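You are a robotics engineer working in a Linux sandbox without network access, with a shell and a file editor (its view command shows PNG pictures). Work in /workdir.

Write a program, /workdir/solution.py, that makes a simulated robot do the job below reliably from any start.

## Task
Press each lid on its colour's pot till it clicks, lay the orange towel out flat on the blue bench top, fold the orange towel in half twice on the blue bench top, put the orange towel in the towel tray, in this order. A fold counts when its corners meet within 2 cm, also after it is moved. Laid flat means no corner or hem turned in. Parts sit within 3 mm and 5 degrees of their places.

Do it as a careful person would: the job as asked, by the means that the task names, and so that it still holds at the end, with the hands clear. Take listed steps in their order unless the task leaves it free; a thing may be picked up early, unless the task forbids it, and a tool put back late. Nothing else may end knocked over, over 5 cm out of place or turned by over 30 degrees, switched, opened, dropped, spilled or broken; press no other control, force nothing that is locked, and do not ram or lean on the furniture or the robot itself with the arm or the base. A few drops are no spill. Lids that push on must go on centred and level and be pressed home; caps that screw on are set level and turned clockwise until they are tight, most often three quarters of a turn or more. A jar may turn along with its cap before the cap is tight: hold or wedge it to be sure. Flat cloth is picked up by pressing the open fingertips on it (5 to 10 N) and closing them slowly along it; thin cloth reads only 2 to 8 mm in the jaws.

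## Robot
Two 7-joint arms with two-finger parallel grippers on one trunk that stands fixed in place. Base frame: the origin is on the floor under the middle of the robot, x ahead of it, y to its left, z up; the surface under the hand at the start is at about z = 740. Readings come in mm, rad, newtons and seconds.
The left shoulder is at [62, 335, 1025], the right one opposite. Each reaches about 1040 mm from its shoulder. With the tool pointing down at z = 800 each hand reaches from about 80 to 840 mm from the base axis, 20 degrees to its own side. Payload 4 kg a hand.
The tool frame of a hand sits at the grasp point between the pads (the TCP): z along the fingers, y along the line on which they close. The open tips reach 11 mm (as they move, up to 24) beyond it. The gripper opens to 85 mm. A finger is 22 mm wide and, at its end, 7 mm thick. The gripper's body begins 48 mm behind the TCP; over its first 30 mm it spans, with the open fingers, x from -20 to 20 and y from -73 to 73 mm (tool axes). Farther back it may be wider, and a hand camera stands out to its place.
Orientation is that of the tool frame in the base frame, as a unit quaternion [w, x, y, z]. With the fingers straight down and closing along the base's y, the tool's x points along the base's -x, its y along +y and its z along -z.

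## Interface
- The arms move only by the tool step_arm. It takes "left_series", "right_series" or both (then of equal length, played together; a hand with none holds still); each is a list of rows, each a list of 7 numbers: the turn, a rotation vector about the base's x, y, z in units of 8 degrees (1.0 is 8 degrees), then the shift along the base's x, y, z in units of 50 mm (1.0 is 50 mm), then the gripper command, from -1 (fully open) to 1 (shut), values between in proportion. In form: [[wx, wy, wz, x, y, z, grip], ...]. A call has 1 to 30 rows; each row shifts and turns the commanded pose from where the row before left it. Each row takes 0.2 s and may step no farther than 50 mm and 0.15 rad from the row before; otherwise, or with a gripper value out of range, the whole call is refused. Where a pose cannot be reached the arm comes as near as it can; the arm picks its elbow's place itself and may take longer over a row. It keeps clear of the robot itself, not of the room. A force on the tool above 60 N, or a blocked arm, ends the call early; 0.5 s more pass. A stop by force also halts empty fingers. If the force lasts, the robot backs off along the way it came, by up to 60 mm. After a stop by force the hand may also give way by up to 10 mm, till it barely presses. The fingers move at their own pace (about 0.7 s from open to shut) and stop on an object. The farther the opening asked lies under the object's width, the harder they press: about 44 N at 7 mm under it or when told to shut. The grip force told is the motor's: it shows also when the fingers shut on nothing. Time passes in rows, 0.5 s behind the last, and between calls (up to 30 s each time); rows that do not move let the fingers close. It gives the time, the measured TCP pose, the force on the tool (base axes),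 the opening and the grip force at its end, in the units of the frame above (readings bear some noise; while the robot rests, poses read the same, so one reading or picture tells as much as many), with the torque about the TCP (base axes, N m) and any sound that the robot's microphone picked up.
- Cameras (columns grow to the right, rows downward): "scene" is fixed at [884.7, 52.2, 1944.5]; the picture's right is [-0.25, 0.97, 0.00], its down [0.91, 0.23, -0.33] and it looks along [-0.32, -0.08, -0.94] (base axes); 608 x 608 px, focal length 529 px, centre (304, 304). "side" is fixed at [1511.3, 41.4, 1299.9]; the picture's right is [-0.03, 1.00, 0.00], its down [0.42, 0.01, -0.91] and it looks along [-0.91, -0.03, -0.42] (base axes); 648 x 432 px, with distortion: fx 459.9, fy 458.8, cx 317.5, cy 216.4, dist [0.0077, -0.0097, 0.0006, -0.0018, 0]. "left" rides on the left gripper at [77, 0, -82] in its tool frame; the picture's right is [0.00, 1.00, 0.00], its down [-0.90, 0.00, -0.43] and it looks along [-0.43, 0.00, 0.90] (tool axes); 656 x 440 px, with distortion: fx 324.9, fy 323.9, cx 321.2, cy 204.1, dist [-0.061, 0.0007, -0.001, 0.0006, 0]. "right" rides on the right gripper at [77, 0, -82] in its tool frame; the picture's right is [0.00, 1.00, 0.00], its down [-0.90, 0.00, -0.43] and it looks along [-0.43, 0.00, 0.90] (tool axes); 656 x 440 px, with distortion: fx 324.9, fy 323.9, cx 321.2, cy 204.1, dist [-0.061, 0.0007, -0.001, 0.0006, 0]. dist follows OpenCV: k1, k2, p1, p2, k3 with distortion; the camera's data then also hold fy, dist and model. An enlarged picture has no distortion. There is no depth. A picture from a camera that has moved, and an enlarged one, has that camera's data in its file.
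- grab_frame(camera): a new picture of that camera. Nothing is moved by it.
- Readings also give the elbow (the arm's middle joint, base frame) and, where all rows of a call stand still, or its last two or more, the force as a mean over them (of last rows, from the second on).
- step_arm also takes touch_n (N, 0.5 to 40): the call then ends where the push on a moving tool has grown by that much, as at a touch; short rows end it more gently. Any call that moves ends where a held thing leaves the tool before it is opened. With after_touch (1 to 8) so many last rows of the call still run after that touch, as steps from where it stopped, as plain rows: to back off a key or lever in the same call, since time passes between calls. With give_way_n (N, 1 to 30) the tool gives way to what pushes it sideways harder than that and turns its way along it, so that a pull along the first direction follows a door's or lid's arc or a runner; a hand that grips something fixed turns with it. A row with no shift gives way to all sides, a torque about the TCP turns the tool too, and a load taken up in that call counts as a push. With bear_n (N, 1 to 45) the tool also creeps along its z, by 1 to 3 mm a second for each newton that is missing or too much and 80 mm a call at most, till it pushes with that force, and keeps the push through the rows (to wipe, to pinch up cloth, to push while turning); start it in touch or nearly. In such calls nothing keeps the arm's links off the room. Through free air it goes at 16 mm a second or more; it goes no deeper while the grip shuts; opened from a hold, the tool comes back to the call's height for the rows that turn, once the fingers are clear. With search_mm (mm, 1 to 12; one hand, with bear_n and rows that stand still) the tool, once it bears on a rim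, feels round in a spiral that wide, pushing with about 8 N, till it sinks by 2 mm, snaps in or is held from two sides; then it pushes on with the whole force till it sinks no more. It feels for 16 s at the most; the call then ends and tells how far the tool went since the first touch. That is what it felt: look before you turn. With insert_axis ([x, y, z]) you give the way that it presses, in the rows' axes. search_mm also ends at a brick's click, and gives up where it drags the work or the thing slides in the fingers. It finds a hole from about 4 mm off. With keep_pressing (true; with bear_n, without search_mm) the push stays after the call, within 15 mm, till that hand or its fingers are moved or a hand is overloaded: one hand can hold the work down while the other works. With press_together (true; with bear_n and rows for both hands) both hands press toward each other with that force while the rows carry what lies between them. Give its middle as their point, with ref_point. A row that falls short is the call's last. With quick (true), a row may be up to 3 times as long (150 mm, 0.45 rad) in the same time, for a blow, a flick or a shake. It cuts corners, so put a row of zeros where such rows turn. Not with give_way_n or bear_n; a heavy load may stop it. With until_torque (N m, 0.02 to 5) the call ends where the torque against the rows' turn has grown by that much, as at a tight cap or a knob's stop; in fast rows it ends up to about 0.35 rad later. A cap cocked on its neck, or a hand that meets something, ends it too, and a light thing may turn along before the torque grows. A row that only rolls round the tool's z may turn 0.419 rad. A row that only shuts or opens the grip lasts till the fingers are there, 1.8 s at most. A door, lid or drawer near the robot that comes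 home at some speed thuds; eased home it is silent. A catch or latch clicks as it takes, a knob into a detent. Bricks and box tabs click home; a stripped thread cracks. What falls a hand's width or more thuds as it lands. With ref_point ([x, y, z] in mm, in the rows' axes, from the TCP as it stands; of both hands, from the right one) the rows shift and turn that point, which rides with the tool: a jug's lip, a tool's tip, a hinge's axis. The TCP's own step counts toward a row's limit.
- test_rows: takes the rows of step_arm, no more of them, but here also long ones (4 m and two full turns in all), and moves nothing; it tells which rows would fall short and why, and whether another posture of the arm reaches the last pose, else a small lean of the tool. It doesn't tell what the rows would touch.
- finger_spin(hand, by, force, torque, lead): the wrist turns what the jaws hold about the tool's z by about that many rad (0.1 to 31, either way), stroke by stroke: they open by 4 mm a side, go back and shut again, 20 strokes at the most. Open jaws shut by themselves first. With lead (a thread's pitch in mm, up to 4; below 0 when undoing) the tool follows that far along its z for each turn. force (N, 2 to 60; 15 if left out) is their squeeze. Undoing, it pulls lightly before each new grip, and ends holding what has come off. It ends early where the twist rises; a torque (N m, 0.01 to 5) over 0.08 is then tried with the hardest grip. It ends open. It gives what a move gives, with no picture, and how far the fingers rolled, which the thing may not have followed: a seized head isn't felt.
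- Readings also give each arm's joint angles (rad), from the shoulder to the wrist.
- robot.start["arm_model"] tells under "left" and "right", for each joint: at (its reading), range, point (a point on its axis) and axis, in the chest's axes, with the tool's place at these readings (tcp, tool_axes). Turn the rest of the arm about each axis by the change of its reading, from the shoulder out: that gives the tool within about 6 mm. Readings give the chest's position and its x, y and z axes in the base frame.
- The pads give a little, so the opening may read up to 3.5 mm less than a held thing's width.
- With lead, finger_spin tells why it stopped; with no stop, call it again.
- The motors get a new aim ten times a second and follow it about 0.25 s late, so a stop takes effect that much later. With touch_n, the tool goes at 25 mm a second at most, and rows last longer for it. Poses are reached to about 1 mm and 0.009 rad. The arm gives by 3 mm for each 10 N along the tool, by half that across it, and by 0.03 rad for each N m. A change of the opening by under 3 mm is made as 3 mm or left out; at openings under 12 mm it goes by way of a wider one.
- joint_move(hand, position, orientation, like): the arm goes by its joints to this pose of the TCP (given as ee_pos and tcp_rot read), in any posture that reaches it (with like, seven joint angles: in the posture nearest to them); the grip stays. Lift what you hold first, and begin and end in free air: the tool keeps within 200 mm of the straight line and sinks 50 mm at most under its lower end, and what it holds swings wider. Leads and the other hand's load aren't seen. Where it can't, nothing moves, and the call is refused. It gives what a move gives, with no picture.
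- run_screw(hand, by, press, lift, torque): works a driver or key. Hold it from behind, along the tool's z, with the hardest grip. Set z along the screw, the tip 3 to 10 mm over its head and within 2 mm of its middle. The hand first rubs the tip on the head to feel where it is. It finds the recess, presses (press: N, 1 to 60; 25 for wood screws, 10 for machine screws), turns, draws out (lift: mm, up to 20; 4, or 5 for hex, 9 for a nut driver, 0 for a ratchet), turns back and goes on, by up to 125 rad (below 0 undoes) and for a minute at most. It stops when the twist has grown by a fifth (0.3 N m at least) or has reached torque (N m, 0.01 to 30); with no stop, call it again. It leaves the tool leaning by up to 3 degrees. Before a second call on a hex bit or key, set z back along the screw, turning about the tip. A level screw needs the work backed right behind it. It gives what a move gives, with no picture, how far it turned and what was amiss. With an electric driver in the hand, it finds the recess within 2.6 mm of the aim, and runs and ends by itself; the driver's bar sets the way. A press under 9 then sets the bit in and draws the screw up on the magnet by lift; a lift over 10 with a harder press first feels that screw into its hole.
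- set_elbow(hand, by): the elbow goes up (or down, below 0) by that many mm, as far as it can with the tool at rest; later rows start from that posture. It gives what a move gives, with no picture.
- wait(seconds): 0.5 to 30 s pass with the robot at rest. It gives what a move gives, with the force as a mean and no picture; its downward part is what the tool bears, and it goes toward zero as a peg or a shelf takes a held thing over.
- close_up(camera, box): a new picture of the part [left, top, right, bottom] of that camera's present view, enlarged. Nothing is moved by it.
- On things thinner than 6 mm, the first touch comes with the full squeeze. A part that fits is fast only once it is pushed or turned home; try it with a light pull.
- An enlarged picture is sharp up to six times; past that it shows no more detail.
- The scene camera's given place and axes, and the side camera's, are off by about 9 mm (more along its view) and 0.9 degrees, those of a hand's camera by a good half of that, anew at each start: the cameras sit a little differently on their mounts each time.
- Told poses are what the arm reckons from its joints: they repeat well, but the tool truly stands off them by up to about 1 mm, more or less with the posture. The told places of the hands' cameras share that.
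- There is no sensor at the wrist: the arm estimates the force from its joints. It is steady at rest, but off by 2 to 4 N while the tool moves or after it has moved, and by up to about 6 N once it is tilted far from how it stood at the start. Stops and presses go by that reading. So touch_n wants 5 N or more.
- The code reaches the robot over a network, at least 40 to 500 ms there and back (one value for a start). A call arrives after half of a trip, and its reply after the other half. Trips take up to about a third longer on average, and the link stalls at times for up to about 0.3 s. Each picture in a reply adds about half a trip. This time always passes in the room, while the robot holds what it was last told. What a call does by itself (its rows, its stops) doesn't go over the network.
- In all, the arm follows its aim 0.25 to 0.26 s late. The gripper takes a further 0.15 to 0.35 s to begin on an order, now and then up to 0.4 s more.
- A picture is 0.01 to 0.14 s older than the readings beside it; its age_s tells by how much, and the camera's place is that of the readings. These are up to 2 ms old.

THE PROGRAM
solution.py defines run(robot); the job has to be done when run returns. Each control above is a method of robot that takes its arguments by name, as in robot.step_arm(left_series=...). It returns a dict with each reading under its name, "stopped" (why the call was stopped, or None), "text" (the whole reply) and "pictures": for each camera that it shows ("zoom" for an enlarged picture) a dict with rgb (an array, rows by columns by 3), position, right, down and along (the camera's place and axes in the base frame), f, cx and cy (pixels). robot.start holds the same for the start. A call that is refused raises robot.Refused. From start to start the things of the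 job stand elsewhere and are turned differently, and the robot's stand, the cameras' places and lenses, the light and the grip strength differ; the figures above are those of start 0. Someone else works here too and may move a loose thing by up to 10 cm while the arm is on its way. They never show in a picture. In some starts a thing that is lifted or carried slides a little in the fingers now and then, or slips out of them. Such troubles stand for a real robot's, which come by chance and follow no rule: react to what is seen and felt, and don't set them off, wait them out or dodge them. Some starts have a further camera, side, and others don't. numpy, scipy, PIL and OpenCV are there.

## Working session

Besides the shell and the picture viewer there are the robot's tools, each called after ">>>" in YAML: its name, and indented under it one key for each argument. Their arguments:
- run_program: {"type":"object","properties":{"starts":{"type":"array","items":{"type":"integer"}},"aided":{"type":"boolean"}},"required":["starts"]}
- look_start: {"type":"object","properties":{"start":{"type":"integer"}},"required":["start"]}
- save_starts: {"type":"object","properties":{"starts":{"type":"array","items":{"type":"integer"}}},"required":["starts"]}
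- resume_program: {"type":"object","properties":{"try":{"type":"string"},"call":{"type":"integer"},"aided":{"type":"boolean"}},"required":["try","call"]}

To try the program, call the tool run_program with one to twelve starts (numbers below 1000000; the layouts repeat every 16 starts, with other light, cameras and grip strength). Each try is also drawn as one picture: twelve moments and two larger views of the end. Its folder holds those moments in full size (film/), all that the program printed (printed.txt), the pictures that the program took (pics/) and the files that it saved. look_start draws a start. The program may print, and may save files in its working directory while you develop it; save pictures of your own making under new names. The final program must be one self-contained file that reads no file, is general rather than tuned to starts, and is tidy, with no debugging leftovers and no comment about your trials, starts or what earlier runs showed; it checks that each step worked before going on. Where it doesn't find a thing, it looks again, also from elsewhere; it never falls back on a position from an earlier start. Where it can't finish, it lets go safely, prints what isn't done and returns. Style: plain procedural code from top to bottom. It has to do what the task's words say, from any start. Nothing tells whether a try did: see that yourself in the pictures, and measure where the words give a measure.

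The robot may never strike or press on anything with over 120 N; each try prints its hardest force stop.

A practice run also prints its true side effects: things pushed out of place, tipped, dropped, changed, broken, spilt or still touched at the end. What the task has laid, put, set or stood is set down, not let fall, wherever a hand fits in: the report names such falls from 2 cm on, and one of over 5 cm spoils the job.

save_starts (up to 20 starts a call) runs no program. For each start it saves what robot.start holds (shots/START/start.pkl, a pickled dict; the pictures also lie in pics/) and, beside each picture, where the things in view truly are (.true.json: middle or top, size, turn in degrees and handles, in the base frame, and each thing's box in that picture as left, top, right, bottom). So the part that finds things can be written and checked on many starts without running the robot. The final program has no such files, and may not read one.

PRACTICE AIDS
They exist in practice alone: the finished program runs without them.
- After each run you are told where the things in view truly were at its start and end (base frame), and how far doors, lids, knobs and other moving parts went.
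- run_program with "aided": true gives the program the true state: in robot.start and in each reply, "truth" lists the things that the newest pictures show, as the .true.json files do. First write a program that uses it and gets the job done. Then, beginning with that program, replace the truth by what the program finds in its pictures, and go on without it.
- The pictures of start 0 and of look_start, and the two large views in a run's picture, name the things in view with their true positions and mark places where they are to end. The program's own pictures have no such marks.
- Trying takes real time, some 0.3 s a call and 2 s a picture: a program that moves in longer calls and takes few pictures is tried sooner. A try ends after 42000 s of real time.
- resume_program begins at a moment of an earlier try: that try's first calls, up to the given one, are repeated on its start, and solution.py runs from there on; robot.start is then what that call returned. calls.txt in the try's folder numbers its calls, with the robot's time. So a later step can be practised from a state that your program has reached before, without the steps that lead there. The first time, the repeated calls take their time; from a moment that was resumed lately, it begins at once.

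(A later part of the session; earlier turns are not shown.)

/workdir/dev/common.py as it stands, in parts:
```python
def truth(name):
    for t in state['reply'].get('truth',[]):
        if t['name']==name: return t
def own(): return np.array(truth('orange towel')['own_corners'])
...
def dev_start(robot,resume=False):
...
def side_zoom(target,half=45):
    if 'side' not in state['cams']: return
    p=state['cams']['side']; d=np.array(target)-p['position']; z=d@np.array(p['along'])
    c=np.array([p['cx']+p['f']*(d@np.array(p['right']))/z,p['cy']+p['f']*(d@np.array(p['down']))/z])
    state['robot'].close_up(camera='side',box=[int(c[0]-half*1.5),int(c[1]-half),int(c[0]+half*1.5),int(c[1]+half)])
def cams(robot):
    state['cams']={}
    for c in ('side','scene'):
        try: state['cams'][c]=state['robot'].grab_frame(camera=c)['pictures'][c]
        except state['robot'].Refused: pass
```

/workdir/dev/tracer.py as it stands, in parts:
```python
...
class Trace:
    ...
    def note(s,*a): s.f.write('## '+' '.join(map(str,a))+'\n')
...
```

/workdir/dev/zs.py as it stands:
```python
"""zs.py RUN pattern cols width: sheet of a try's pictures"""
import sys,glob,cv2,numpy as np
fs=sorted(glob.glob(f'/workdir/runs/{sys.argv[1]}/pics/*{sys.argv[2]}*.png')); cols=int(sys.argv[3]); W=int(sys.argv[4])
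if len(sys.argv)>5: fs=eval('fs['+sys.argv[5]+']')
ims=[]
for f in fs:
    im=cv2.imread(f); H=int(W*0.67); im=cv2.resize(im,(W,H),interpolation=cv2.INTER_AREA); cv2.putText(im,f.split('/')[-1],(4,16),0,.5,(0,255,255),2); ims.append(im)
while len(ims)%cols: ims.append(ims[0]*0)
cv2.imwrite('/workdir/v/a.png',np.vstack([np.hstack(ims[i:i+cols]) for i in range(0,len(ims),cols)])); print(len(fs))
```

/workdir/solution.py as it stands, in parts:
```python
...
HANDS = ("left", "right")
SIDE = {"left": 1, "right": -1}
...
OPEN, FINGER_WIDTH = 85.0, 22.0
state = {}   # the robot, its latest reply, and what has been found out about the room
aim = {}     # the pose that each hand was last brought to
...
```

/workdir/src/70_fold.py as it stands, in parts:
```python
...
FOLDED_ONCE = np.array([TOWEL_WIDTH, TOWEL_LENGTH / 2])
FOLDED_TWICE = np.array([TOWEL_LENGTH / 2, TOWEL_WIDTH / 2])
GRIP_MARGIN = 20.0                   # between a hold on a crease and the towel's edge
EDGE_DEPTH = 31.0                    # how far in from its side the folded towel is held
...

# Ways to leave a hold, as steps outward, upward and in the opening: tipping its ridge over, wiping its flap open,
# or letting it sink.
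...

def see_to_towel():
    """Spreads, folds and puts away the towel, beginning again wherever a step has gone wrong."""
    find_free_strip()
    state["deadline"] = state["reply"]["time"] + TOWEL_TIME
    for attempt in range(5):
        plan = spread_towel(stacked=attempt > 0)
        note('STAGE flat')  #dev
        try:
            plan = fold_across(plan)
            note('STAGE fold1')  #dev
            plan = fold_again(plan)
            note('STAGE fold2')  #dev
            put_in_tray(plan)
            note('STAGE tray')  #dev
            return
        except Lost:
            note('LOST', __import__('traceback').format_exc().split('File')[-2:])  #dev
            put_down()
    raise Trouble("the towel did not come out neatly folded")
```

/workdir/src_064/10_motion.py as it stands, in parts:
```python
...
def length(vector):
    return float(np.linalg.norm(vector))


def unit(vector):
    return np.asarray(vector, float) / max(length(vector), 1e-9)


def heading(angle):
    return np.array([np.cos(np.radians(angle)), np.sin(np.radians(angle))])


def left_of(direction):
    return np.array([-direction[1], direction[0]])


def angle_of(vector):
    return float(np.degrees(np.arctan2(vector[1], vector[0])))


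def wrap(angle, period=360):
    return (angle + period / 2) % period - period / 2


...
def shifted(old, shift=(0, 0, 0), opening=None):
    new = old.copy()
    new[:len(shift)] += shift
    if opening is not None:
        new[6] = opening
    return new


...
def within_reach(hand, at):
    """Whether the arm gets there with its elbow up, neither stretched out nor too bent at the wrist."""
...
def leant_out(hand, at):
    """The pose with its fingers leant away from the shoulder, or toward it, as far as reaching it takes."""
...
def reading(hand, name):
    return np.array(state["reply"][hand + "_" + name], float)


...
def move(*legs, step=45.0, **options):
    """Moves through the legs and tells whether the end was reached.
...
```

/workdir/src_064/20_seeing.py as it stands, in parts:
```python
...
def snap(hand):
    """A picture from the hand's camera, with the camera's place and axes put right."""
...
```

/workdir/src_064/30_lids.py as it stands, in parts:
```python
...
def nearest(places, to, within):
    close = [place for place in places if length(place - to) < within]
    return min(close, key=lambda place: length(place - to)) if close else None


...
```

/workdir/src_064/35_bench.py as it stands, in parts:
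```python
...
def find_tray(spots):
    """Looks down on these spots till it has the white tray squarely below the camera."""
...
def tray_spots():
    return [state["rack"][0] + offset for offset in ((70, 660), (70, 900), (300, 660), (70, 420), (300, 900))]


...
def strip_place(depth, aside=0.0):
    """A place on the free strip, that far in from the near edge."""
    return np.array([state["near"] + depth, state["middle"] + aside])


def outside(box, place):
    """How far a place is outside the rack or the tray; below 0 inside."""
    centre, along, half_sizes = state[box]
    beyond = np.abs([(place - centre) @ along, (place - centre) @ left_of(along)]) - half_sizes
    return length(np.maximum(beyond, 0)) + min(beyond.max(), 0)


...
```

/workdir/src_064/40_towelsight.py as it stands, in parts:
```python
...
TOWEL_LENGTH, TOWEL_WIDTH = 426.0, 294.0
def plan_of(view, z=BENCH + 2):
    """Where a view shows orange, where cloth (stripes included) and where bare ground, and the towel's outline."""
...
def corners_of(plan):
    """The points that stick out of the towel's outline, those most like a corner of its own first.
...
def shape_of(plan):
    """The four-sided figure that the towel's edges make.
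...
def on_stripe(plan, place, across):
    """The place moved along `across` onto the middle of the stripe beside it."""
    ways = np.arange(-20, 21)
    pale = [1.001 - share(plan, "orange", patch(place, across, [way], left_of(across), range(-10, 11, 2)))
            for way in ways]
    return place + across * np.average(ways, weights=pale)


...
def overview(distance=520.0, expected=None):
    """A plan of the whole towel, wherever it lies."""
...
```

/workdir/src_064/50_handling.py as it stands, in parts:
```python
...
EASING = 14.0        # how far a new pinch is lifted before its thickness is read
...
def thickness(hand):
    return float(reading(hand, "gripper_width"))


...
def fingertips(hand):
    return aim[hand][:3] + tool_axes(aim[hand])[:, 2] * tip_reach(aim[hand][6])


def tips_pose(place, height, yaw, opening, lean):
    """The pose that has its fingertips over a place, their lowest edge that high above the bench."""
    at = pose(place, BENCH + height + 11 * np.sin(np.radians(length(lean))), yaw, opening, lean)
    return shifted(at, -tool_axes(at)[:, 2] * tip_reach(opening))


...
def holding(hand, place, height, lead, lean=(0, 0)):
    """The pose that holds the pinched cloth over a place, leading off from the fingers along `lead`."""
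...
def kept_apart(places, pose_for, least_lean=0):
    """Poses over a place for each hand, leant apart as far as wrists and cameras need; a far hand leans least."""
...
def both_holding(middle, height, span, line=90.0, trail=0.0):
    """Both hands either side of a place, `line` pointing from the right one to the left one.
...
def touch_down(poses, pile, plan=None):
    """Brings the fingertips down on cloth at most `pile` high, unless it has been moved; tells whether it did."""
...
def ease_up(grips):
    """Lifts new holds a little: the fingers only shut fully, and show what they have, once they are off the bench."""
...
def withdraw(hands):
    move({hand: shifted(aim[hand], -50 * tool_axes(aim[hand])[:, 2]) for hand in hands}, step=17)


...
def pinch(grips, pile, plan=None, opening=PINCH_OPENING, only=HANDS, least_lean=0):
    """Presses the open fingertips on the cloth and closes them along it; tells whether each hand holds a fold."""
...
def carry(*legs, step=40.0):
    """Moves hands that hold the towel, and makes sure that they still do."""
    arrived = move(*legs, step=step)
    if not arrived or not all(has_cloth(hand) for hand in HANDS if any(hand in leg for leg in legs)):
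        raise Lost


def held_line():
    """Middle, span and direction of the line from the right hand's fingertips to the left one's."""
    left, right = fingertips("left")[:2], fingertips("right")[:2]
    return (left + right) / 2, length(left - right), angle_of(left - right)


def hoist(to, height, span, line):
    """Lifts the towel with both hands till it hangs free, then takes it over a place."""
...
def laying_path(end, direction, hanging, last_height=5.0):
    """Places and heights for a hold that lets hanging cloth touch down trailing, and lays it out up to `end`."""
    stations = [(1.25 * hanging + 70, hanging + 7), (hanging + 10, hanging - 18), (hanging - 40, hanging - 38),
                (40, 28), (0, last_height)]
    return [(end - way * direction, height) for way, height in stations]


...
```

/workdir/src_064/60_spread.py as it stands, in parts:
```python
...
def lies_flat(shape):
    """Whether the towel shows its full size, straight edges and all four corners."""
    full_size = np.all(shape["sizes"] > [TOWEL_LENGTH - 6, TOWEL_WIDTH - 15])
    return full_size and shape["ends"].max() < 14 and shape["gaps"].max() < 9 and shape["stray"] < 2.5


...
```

```bash
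cd /workdir; cp -r src src_067; python3 - <<'EOF'
p='src/70_fold.py'; s=open(p).read()
a=s.index('# Ways to leave a hold'); b=s.index('def see_to_towel')
new='''# Ways to leave a hold, as steps outward, upward and in the opening: tipping its ridge over, or letting it sink.
TIPPING = ((5, 0, 10), (10, 1, 20), (15, 2, 30), (22, 5, 30), (29, 9, 30), (34, 16, 30), (36, 32, 30), (36, 60, 30))
SINKING = ((4, 0, 10), (9, 0, 20), (14, 0, 30), (19, 0, 40), (19, 4, 40), (19, 12, 40), (19, 24, 40), (19, 40, 40))


def neatly_folded(shape, sizes, slack=0):
    """Whether the layers lie on each other so well that they cover hardly more than one of them does."""
    excess = shape["sizes"] - sizes
    return max(-excess.min() - 20, excess.max() - 12, *(shape["ends"] - 21), *(shape["gaps"] - 14), 4 * shape["stray"] - 16) < slack


def leave_holds(ways):
    """Lets go with each hand by its steps, in its outward direction."""
    tracks = [[leant_out(hand, shifted(aim[hand], [*(way * outward), rise], opening)) for way, rise, opening in steps]
              for hand, (outward, steps) in ways.items()]
    move(*[dict(zip(ways, poses)) for poses in zip(*tracks)])
    report('released')  #dev


def fold_across(plan):
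    """Folds the flat towel hem to hem, with the crease away from the robot; gives its plan."""
    for _ in range(3):
        shape = shape_of(plan)
        if not lies_flat(shape):
            break
        along, line = shape["along"], left_of(shape["along"])
        ends = {hand: shape["centre"] + SIDE[hand] * line * (TOWEL_WIDTH / 2 - GRIP_MARGIN) for hand in HANDS}
        if pinch({hand: (on_stripe(plan, end, -along), -along, -SIDE[hand] * line) for hand, end in ends.items()}, 8, plan):
            crease, span = strip_place(max(232, 560 - state["near"])), held_line()[1]
            path = laying_path(crease, heading(0), TOWEL_LENGTH / 2 - 8)
            hoist(path[0][0], path[0][1] + 18, span, 90)
            carry(both_holding(*path[0], span), {"rows": 3}, step=20)
            carry(*[both_holding(*station, span) for station in path[1:]], step=18)
            leave_holds(dict.fromkeys(HANDS, (heading(0), TIPPING)))
            return overview(430, crease - [100, 0])
        plan = overview()
    raise Lost


def sweep_poses(hand, edge, inward, depth, yaw, pile, most, lean):
    """Poses that keep a fingertip `depth` in from an edge, on cloth `pile` high, while the other sweeps in on the bench.

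    The hand tilts by `most` at the most for that, and leans along the edge as near to `lean` as its reach allows.
    """
    along, widest = left_of(inward), min(depth + 16, OPEN)
    for slant in sorted(range(-40, 41, 2), key=lambda slant: abs(slant - along @ lean)):
        poses = []
        for width in np.linspace(widest, 0, round(widest / 6) + 1):
            tilt = min(most, np.degrees(np.arctan(pile / (width + 7))))
            at = tips_pose(edge + (depth - width / 2) * inward, 0, yaw, width, slant * along + tilt * inward)
            poses.append(shifted(at, [0, 0, 11 * (np.sin(np.radians(abs(slant))) - np.sin(np.radians(length(at[3:5])))) - 2]))
        if all(within_reach(hand, at) for at in (shifted(poses[0], [0, 0, 45]), shifted(poses[-1], [0, 0, EASING]))):
            return poses
    raise Lost


def take_edges(plan, edges, line, least):
    """Takes all layers of the towel at an edge with each hand; tells whether the jaws read `least` or more.

    Loose layers do not follow a pinch from above, so one fingertip pins them and the other sweeps them up against it.
    """
    places = {hand: edge[0] + edge[2] * edge[1] for hand, edge in edges.items()}
    leans = {hand: at[3:5] for hand, at in kept_apart(places, lambda hand, lean: sweep_poses(hand, *edges[hand], lean)[-1]).items()}
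    tracks = {hand: sweep_poses(hand, *edge, leans[hand]) for hand, edge in edges.items()}
    if not touch_down({hand: track[0] for hand, track in tracks.items()}, 12, plan):
        return False
    report('down')  #dev
    rows = max(map(len, tracks.values()))
    legs = [{hand: shifted(track[max(0, row + len(track) - rows)], [0, 0, aim[hand][2] - track[0][2]]) for hand, track in tracks.items()}
            for row in range(1, rows)]
    move({"rows": 2}, *legs, bear_n=8)
    report('shut')  #dev
    ease_up({hand: (places[hand], None, -SIDE[hand] * line) for hand in edges})
    report('eased')  #dev
    if all(thickness(hand) >= least[hand] for hand in edges):
        return True
    move(legs[-1], *legs[-2::-1], step=8)
    withdraw(edges)
    return False


def press_ridge(hand, outward):
    """Flattens what is left of a hold on an edge, from where the hand has left it."""
    at = aim[hand]
    report('before press')  #dev
    move({hand: shifted(at, [*(8 * outward), -16])}, {hand: shifted(at, [*(14 * outward), -44]), "step": 6}, {"rows": 2}, step=20)
    report('pressed')  #dev
    move({hand: shifted(at, [*(14 * outward), 0])}, step=20)
    report('after press')  #dev


def turned(vector, angle):
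    return vector[0] * heading(angle) + vector[1] * heading(angle + 90)


def side_holds(holds, corner, angle, way, height):
    """Poses that hold the towel's side `way` to the left of where it would lie with its corner at that place and angle.

    The left hand has the stiff first crease, which hangs from higher up, so it stays lower.
    """
    places = {hand: corner + turned(hold + [0, way], angle) for hand, hold in holds.items()}
    heights = {"right": height, "left": height - np.interp(height, (20, 110), (0, 24))}
    return kept_apart(places, lambda hand, lean: holding(hand, places[hand], heights[hand], -SIDE[hand] * heading(angle), lean))


def free_corner(expected, angle):
    """Place and angle of the hems' corner of the lower half, as the right hand sees it past the cloth that it holds."""
    for corner in corners_of(plan_of(snap("right"))):
        note('corner', np.round(corner['tip']), round(angle_of(corner['inward']) - 45, 1), corner['flaws'])  #dev
        if length(corner["tip"] - expected) < 60 and corner["inward"] @ heading(angle + 45) > 0.94:
            return corner["tip"], angle_of(corner["inward"]) - 45
    return expected, angle


def lay_doubled(holds, start, start_angle):
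    """Lays the hanging towel's lower half down to the left, then comes back and puts the held corners on the free ones."""
    corner, angle = np.array([start[0], state["middle"] - 17]), 0
    carry({hand: leant_out(hand, shifted(aim[hand], [0, 0, 20])) for hand in HANDS}, step=10)
    carry(*[side_holds(holds, start + part * (corner - [0, 148] - start), (1 - part) * start_angle, 0, 40 + part * 242)
            for part in np.linspace(0.2, 1, 5)], {"rows": 3}, step=30)
    report('hanging')  #dev
    for stations in (((-148, 264), (-24, 238), (20, 216), (62, 172)), ((108, 122), (108, 112), (66, 74))):
        carry(*[side_holds(holds, corner, angle, *station) for station in stations], step=18)
        report('station')  #dev
        corner, angle = free_corner(corner, angle)
    carry(*[side_holds(holds, corner, angle, *station) for station in ((30, 38), (0, 9))], step=15)
    report('laid')  #dev
    leave_holds({"left": (heading(angle), TIPPING), "right": (heading(angle - 90), SINKING)})
    press_ridge("right", heading(angle - 90))
    return corner + turned(FOLDED_TWICE / 2, angle)


def fold_again(plan):
    """Folds the doubled towel side to side, with the crease to the left; gives its plan."""
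    for count in range(4):
        shape = shape_of(plan)
        if not neatly_folded(shape, FOLDED_ONCE, 14 if count else 0):
            break
        angle = wrap(angle_of(shape["along"]) + 90, 180)
        line, across = heading(angle), heading(angle + 90)
        hem, crease = (nearest(shape["corners"], shape["centre"] + way * line - 110 * across, 200) for way in (-100, 100))
        edges = {"right": (hem + 14 * line, across, EDGE_DEPTH + 1, angle + 180, 2.5, 8),
                 "left": (crease + GRIP_MARGIN * across, heading(angle + 170), 22, angle + 260, 2.5, 4)}
        if take_edges(plan, edges, line, {"right": 3.3, "left": 1.0}):
            holds = {hand: turned(fingertips(hand)[:2] - hem, -angle) for hand in HANDS}
            return overview(400, lay_doubled(holds, hem, angle))
        plan = overview(430, shape["centre"])
    raise Lost


def lay_in_tray(aside):
    """Lifts the towel by its hems and lays it down along the tray, the left hand `aside` from the tray's middle line."""
    centre, along, _ = state["tray"]
    start = fingertips("left")[:2]

    def over_tray(way, height):
        return {"left": holding("left", centre + way * along + aside * left_of(along), height, -along)}

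    carry({"left": leant_out("left", shifted(aim["left"], [0, 0, 20]))}, step=10)
    carry(*[{"left": holding("left", start + way * along, height, -along)} for way, height in ((30, 110), (70, 200), (80, 250))], step=24)
    report('hanging')  #dev
    carry(over_tray(100, 250), {"rows": 3}, step=30)
    report('station')  #dev
    for station in ((100, 192), (62, 178), (26, 150), (-26, 92), (-80, 15)): carry(over_tray(*station), step=16); report('station')  #dev
    report('laid')  #dev
    leave_holds({"left": (-along, SINKING)})
    press_ridge("left", -along)
    withdraw(["left"])


def put_in_tray(plan):
    """Takes the folded towel by all its hems into the tray, and checks that it lies there as neatly."""
    find_tray([state["tray"][0]] + tray_spots())
    for count in range(4):
        shape = shape_of(plan)
        if not neatly_folded(shape, FOLDED_TWICE, 8 if count else 0):
            break
        along, across = shape["along"], left_of(shape["along"])
        loose, creased = (nearest(shape["corners"], shape["centre"] - 100 * along + way * across, 200) for way in (-70, 70))
        edge = loose + 52 * unit(creased - loose)
        if take_edges(plan, {"left": (edge, along, EDGE_DEPTH + 2, angle_of(along) + 90, 5, 8)}, along, {"left": 6.5}):
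            lay_in_tray((edge - shape["centre"]) @ across)
            shape = shape_of(overview(400, state["tray"][0]))
            if neatly_folded(shape, FOLDED_TWICE, 2) and max(outside("tray", corner) for corner in shape["corners"]) < 0:
                return
            break
        plan = overview(400, shape["centre"])
    raise Lost


'''
open(p,'w').write(s[:a]+new+s[b:])
EOF
cat > dev/exp29.py <<'EOF'
def lg(tag):
    o=own(); f=fingertips('right')
    note('LG',tag,'tips',np.round(f-[0,0,740]).astype(int).tolist(),np.round(fingertips('left')-[0,0,740]).astype(int).tolist(),'c0,c3,c2,c1',[np.round(o[i]-[0,0,740]).astype(int).tolist() for i in (0,3,2,1)],'most',round(max(length(p-q) for p in o for q in o)),'top',truth('orange towel')['top_z']-740,[(thickness(h),float(reading(h,'grasp_force'))) for h in HANDS],'Fx',reading('right','ft_force')[0],'leans',np.round(aim['right'][3:5]),np.round(aim['left'][3:5]))
def report(tag):
    if truth('orange towel'): lg(tag)
    h='right' if not state.get('tr') else 'left'
    if tag in('eased','after press','laid'): state['robot'].grab_frame(camera=h)
    if tag in('station','hanging','after press'): side_zoom(fingertips(h)*[1,1,.5]+[60,0,370],34+(fingertips(h)[2]-740)/5)
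def run(robot):
    dev_start(robot,True); state['near']=321.; state['middle']=-86.5; cams(robot)
    plan=plan_of(snap('left'))
    try:
        plan=fold_again(plan); note('STAGE fold2'); state['tr']=1; put_in_tray(plan); note('STAGE tray')
    except Lost: note('LOST',__import__('traceback').format_exc().split('File')[-2:])
EOF
python3 build.py dev/common.py dev/exp29.py; grep -n "def nearest" -A6 src/30_lids.py
```

```text
1699 lines
41:def nearest(places, to, within):
42-    close = [place for place in places if length(place - to) < within]
43-    return min(close, key=lambda place: length(place - to)) if close else None
44-
45-
46-def note_lids(view):
47-    """Remembers the lids that lie on the bench in this view; gives those seen."""
```

>>> resume_program:
  try: "038_start105"
  call: 248
  aided: true

```text
start 105: the program ran to its end; ended at 524 s after 77 calls; force stops 0; side effects: none; picture: runs/068_start105/film.png
truly, at the start (base frame, mm): red pot lid middle [569.0, -550.0, 746.0], turned 15.0 degrees; yellow pot lid middle [754.0, -382.0, 746.0], turned 174.0 degrees; green pot lid middle [707.0, -514.0, 746.0], turned -136.0 degrees; purple pot lid middle [472.0, -515.0, 746.0], turned 153.0 degrees; orange towel middle [623.0, -16.0, 758.0], its own corners [[634.0, -37.0, 741.0], [691.0, -107.0, 758.0], [699.0, -28.0, 741.0], [551.0, 97.0, 741.0]], 29% lying open; blue bench top top [680.0, -100.0, 740.0], turned -90.0 degrees; tray top [592.0, 329.0, 744.0], turned -95.0 degrees
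truly, at the end (base frame, mm): red pot lid middle [406.0, -400.0, 783.0], turned 26.0 degrees; yellow pot lid middle [482.0, -400.0, 783.0], turned 169.0 degrees; green pot lid middle [558.0, -400.0, 783.0], turned -128.0 degrees; purple pot lid middle [634.0, -400.0, 783.0], turned 171.0 degrees; orange towel middle [620.0, 214.0, 769.0], its own corners [[519.0, 161.0, 748.0], [507.0, 191.0, 748.0], [647.0, 182.0, 789.0], [489.0, 288.0, 745.0]], 23% lying open; blue bench top top [680.0, -100.0, 740.0], turned -90.0 degrees; tray top [592.0, 329.0, 744.0], turned -95.0 degrees; towel tray middle [592.0, 329.0, 757.0], turned -95.0 degrees
```

```bash
cd /workdir; grep "## " runs/068_start105/trace.txt | cut -c1-250; python3 dev/zs.py 068_start105 "" 6 320
```

```text
## shape [464. -88.] -90 [292.1 208. ] [3.4 0.2] [1.5 0.2 3.  6.5] 1.3
## undisturbed [np.float64(1.0), np.float64(0.979)]
## LG down tips [375, -227, 1] [566, -211, 4] c0,c3,c2,c1 [[364, -237, 1], [362, -230, 3], [361, 62, 3], [362, 56, 1]] most 299 top 12.0 [(38.5, 0.0), (47.9, 0.5)] Fx 1.1 leans [-0.  3.] [ -6. -15.]
## LG shut tips [376, -204, 2] [548, -211, 4] c0,c3,c2,c1 [[366, -207, 1], [365, -208, 5], [363, 59, 3], [364, 55, 1]] most 267 top 22.0 [(2.5, 31.7), (8.3, 12.3)] Fx 0.5 leans [0. 8.] [ -7. -15.]
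## slack [('right', 8.3, 12.0)]
## pinched right [ 375. -204.] w 4.3 g 31.8 lean 8 twist 180
## pinched left [ 547. -208.] w 2.2 g 32.0 lean 17 twist -80
## LG eased tips [375, -203, 12] [545, -210, 10] c0,c3,c2,c1 [[364, -205, 10], [364, -205, 16], [365, 60, 3], [365, 55, 1]] most 265 top 28.0 [(2.2, 32.0), (4.3, 31.8)] Fx -0.2 leans [0. 8.] [ -7. -15.]
## LG hanging tips [375, -220, 286] [545, -226, 261] c0,c3,c2,c1 [[366, -220, 280], [363, -221, 285], [367, -225, 23], [371, -234, 24]] most 262 top 307.0 [(2.2, 31.3), (4.3, 32.2)] Fx 0.6 leans [24. -1.] [ 11. -14.]
## LG station tips [375, -9, 176] [545, -16, 148] c0,c3,c2,c1 [[365, -10, 172], [363, -10, 178], [373, -131, 1], [377, -137, 2]] most 217 top 194.0 [(2.2, 31.7), (4.3, 31.8)] Fx -0.9 leans [12. -0.] [ 0. -0.]
## corner [ 534. -127.] 95.1 [0.15 0.31 0.27 0.   0.   0.  ]
## corner [ 376. -138.] 4.3 [0.15 0.37 0.49 0.   0.   0.  ]
## LG station tips [382, -40, 75] [553, -34, 59] c0,c3,c2,c1 [[372, -41, 72], [370, -41, 77], [372, -131, 1], [377, -137, 2]] most 122 top 94.0 [(2.2, 31.9), (4.3, 32.3)] Fx -0.5 leans [12. -0.] [-0.  0.]
## corner [ 375. -137.] 3.4 [0.23 0.29 0.47 0.   0.   0.  ]
## LG laid tips [387, -103, 12] [558, -101, 9] c0,c3,c2,c1 [[377, -105, 8], [376, -105, 13], [371, -133, 1], [375, -138, 2]] most 35 top 33.0 [(2.2, 31.9), (4.3, 32.2)] Fx -1.4 leans [12.  0.] [-0. -0.]
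## LG released tips [388, -123, 54] [595, -98, 69] c0,c3,c2,c1 [[379, -127, 4], [376, -125, 8], [373, -136, 1], [377, -142, 3]] most 18 top 22.0 [(29.9, 0.0), (40.3, 0.0)] Fx -0.4 leans [12.  1.] [0. 0.]
## LG before press tips [388, -123, 54] [595, -98, 69] c0,c3,c2,c1 [[379, -127, 4], [376, -125, 8], [373, -136, 1], [377, -142, 3]] most 18 top 22.0 [(29.9, 0.0), (40.3, 0.0)] Fx -0.4 leans [12.  1.] [0. 0.]
## LG pressed tips [389, -136, 9] [595, -98, 69] c0,c3,c2,c1 [[380, -135, 4], [377, -133, 5], [373, -136, 1], [378, -143, 1]] most 11 top 22.0 [(29.9, 0.1), (40.3, 0.2)] Fx 0.1 leans [12.  1.] [0. 0.]
## LG after press tips [389, -137, 54] [595, -98, 69] c0,c3,c2,c1 [[380, -134, 4], [377, -132, 6], [373, -136, 1], [378, -142, 1]] most 11 top 22.0 [(29.9, 0.0), (40.3, 0.1)] Fx -0.4 leans [12.  1.] [0. 0.]
## LG overview tips [393, -554, 248] [477, 17, 285] c0,c3,c2,c1 [[380, -134, 4], [377, -132, 6], [373, -136, 1], [378, -142, 1]] most 11 top 22.0 [(85.3, 0.0), (85.0, 0.0)] Fx -0.8 leans [-0. -0.] [ -0. -23.]
## STAGE fold2
## tray [592. 329.] -5 [300. 240.]
## shape [472. -61.] 5 [208.7 146.1] [7.5 4.9] [0.3 0.5 5.2 0.3] 2.8
## undisturbed [np.float64(0.942)]
## LG down tips [393, -554, 248] [380, -91, 2] c0,c3,c2,c1 [[380, -134, 4], [377, -132, 6], [373, -136, 1], [378, -142, 1]] most 11 top 22.0 [(49.3, 0.1), (85.0, 0.0)] Fx 0.2 leans [-0. -0.] [5. 0.]
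## LG shut tips [393, -554, 248] [404, -91, 3] c0,c3,c2,c1 [[397, -137, 13], [388, -119, 13], [391, -131, 1], [394, -140, 1]] most 25 top 21.0 [(10.8, 27.5), (85.0, 0.1)] Fx 0.0 leans [-0. -0.] [8. 0.]
## pinched left [404. -89.] w 10.1 g 25.9 lean 8 twist 90
## LG eased tips [393, -554, 248] [404, -89, 12] c0,c3,c2,c1 [[395, -135, 19], [387, -116, 22], [386, -129, 1], [392, -138, 14]] most 25 top 30.0 [(10.1, 25.9), (85.0, 0.1)] Fx 0.0 leans [-0. -0.] [8. 1.]
## LG hanging tips [393, -554, 248] [484, -96, 251] c0,c3,c2,c1 [[402, -166, 6], [464, -119, 266], [457, -159, 32], [392, -150, 1]] most 276 top 271.0 [(10.1, 26.8), (85.0, 0.2)] Fx -0.1 leans [-0. -0.] [-0.  0.]
## LG station tips [393, -554, 248] [689, 298, 249] c0,c3,c2,c1 [[521, 158, 5], [670, 281, 268], [650, 186, 64], [506, 192, 6]] most 326 top 270.0 [(10.1, 27.2), (85.0, 0.1)] Fx 0.0 leans [-0. -0.] [0. 0.]
## LG station tips [393, -554, 248] [690, 298, 192] c0,c3,c2,c1 [[519, 160, 7], [671, 279, 209], [653, 173, 52], [507, 191, 8]] most 279 top 213.0 [(10.1, 26.5), (85.0, 0.1)] Fx -0.1 leans [-0. -0.] [0. 0.]
## LG station tips [393, -554, 248] [652, 302, 179] c0,c3,c2,c1 [[519, 160, 7], [632, 280, 195], [653, 174, 53], [507, 191, 8]] most 250 top 200.0 [(10.1, 26.3), (85.0, 0.1)] Fx -0.6 leans [-0. -0.] [-0. -0.]
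## LG station tips [393, -554, 248] [615, 305, 150] c0,c3,c2,c1 [[519, 161, 7], [596, 283, 165], [652, 177, 54], [507, 192, 8]] most 214 top 170.0 [(10.1, 26.4), (85.0, 0.1)] Fx -0.5 leans [-0. -0.] [-0. -0.]
## LG station tips [393, -554, 248] [565, 308, 91] c0,c3,c2,c1 [[520, 161, 8], [545, 285, 104], [651, 178, 54], [507, 192, 8]] most 159 top 111.0 [(10.1, 26.9), (85.0, 0.1)] Fx -0.5 leans [-0. -0.] [-0.  0.]
## LG station tips [393, -554, 248] [511, 313, 14] c0,c3,c2,c1 [[519, 161, 8], [492, 293, 27], [646, 183, 50], [507, 191, 8]] most 191 top 101.0 [(10.1, 26.7), (85.0, 0.1)] Fx -0.6 leans [-0. -0.] [-0.  0.]
## LG laid tips [393, -554, 248] [511, 313, 14] c0,c3,c2,c1 [[519, 161, 8], [492, 293, 27], [646, 183, 50], [507, 191, 8]] most 191 top 101.0 [(10.1, 26.7), (85.0, 0.1)] Fx -0.6 leans [-0. -0.] [-0.  0.]
## LG released tips [393, -554, 248] [492, 315, 57] c0,c3,c2,c1 [[519, 161, 8], [490, 288, 5], [647, 182, 49], [507, 191, 8]] most 194 top 98.0 [(40.0, 0.2), (85.0, 0.0)] Fx -0.6 leans [-0. -0.] [-0.  0.]
## LG before press tips [393, -554, 248] [492, 315, 57] c0,c3,c2,c1 [[519, 161, 8], [490, 288, 5], [647, 182, 49], [507, 191, 8]] most 194 top 98.0 [(40.0, 0.2), (85.0, 0.0)] Fx -0.6 leans [-0. -0.] [-0.  0.]
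## LG pressed tips [393, -554, 248] [478, 316, 12] c0,c3,c2,c1 [[519, 161, 8], [490, 287, 5], [647, 182, 49], [507, 191, 8]] most 194 top 98.0 [(40.0, 0.1), (85.0, 0.0)] Fx -0.6 leans [-0. -0.] [-0.  0.]
## LG after press tips [393, -554, 248] [478, 315, 57] c0,c3,c2,c1 [[519, 161, 8], [489, 288, 5], [647, 182, 49], [507, 191, 8]] most 195 top 97.0 [(40.0, 0.1), (85.0, 0.0)] Fx -0.6 leans [-0. -0.] [-0.  0.]
## LG overview tips [393, -554, 248] [603, 299, 285] c0,c3,c2,c1 [[519, 161, 8], [489, 288, 5], [647, 182, 49], [507, 191, 8]] most 195 top 97.0 [(85.3, 0.1), (85.0, 0.0)] Fx -0.9 leans [-0. -0.] [ -0. -23.]
## shape [597. 223.] -34 [226.6 183.7] [87.1 70.5] [63.3 14.6 61.   6.3] 18.2
## LOST [' "solution.py", line 1698, in run\n    plan=fold_again(plan); note(\'STAGE fold2\'); state[\'tr\']=1; put_in_tray(plan); note(\'STAGE tray\')\n                                                               ~~~~~~~~~~~^^^^^^\n  ', ' "solutio
31
```

View /workdir/v/a.png

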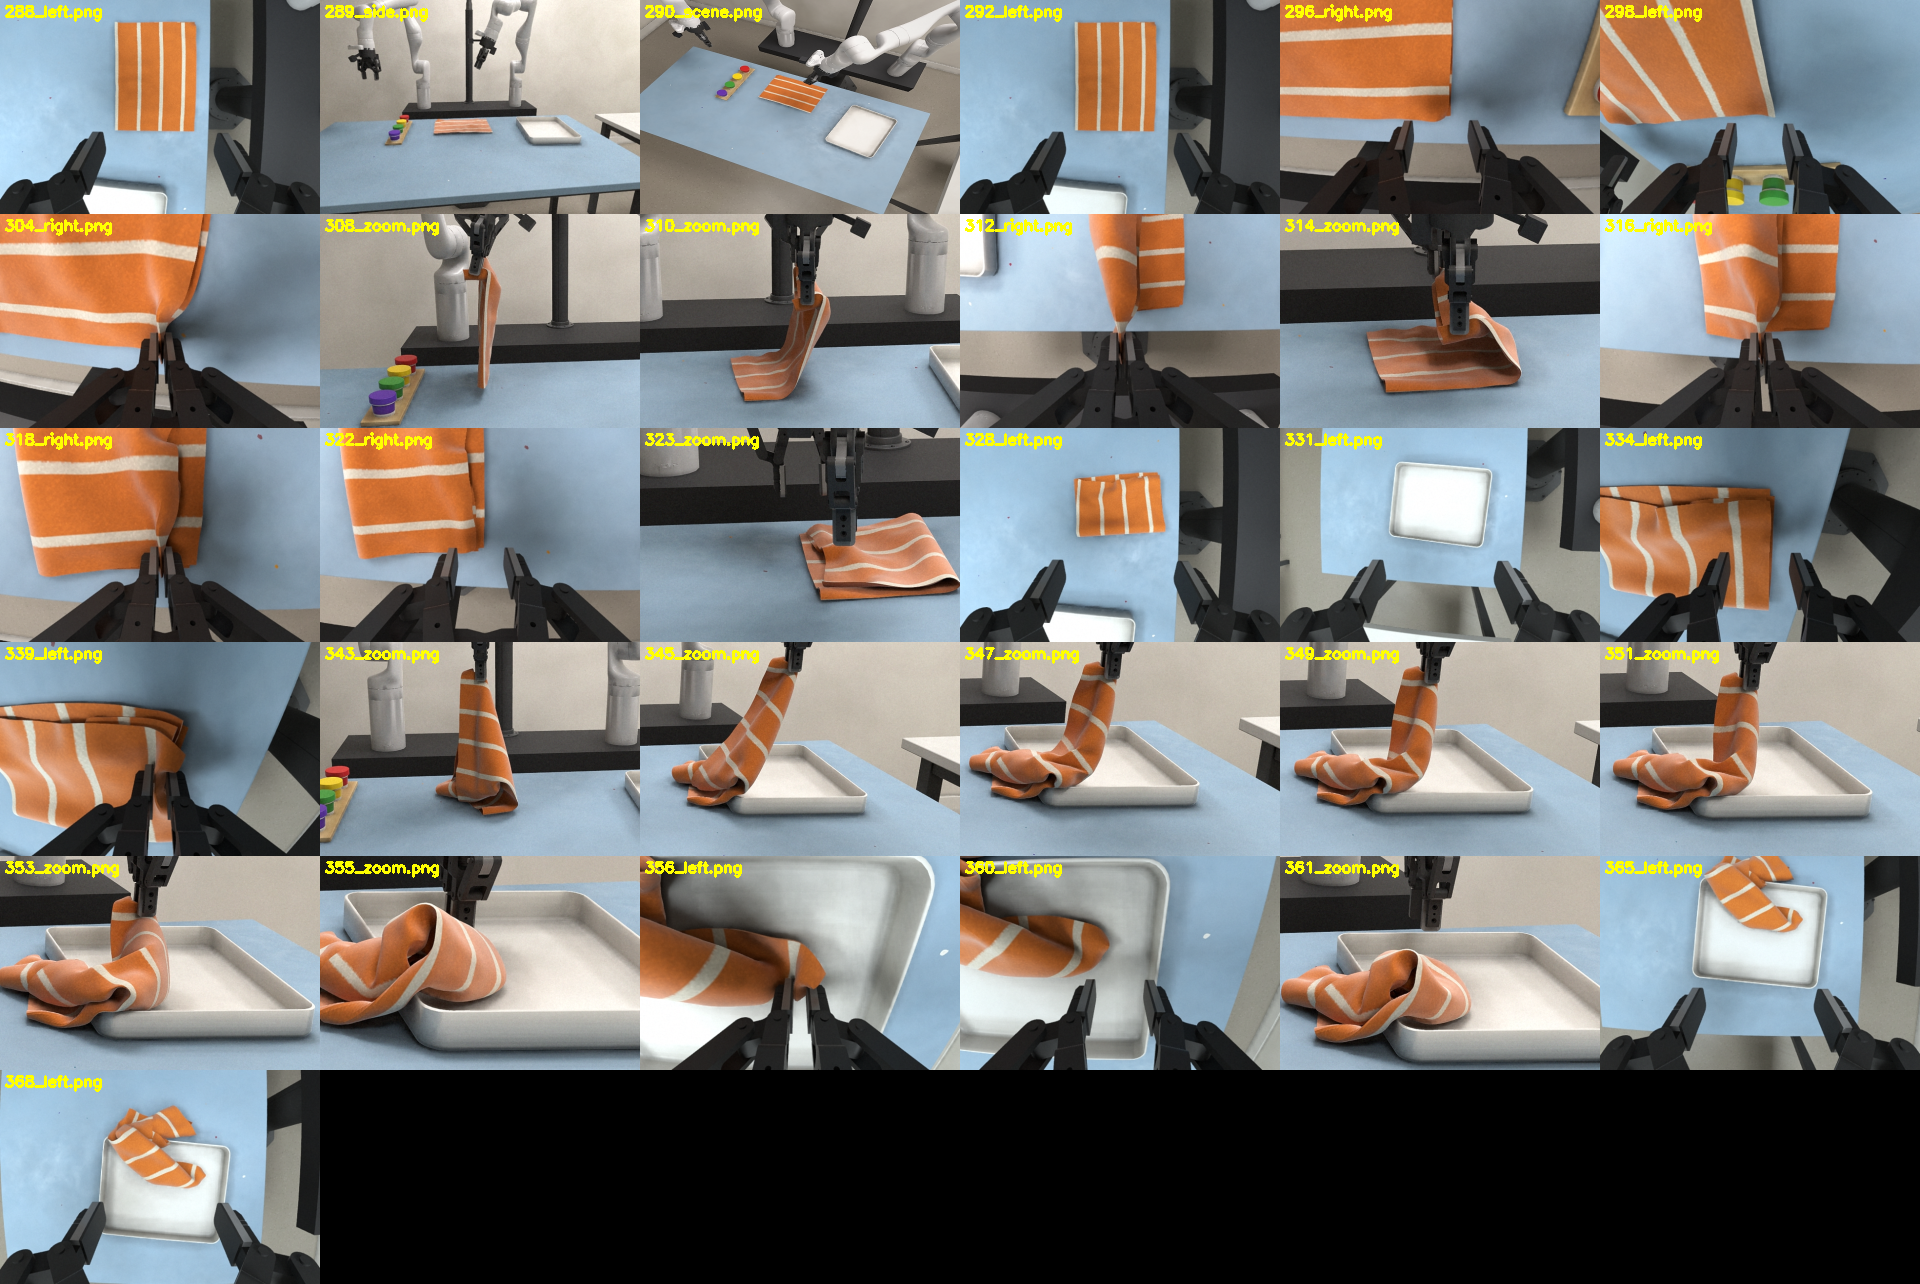

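```bash
cd /workdir; python3 dev/zs.py 068_start105 "" 2 820 "13:19"; grep -n "" runs/068_start105/calls.txt | sed -n '270,300p' | cut -c1-170
```

```text
6
270:270 456.3 s step_arm
271:271 456.4 s grab_frame
272:272 459.0 s step_arm
273:273 459.1 s close_up
274:274 459.9 s step_arm
275:275 460.1 s grab_frame
276:276 462.2 s step_arm
277:277 462.3 s grab_frame
278:278 464.6 s step_arm
279:279 466.8 s step_arm
280:280 468.1 s step_arm
281:281 468.2 s grab_frame
282:282 468.3 s close_up
283:283 472.1 s step_arm
284:284 477.9 s step_arm
285:285 478.7 s step_arm
286:286 479.0 s grab_frame
287:287 481.8 s step_arm
288:288 482.6 s step_arm
289:289 482.6 s grab_frame
290:290 486.6 s step_arm
291:291 487.4 s step_arm
292:292 487.5 s grab_frame
293:293 488.6 s step_arm
294:294 490.2 s step_arm
295:295 493.4 s step_arm
296:296 495.2 s step_arm
297:297 495.2 s grab_frame
298:298 496.3 s step_arm
299:299 499.3 s step_arm
300:300 499.4 s close_up
```

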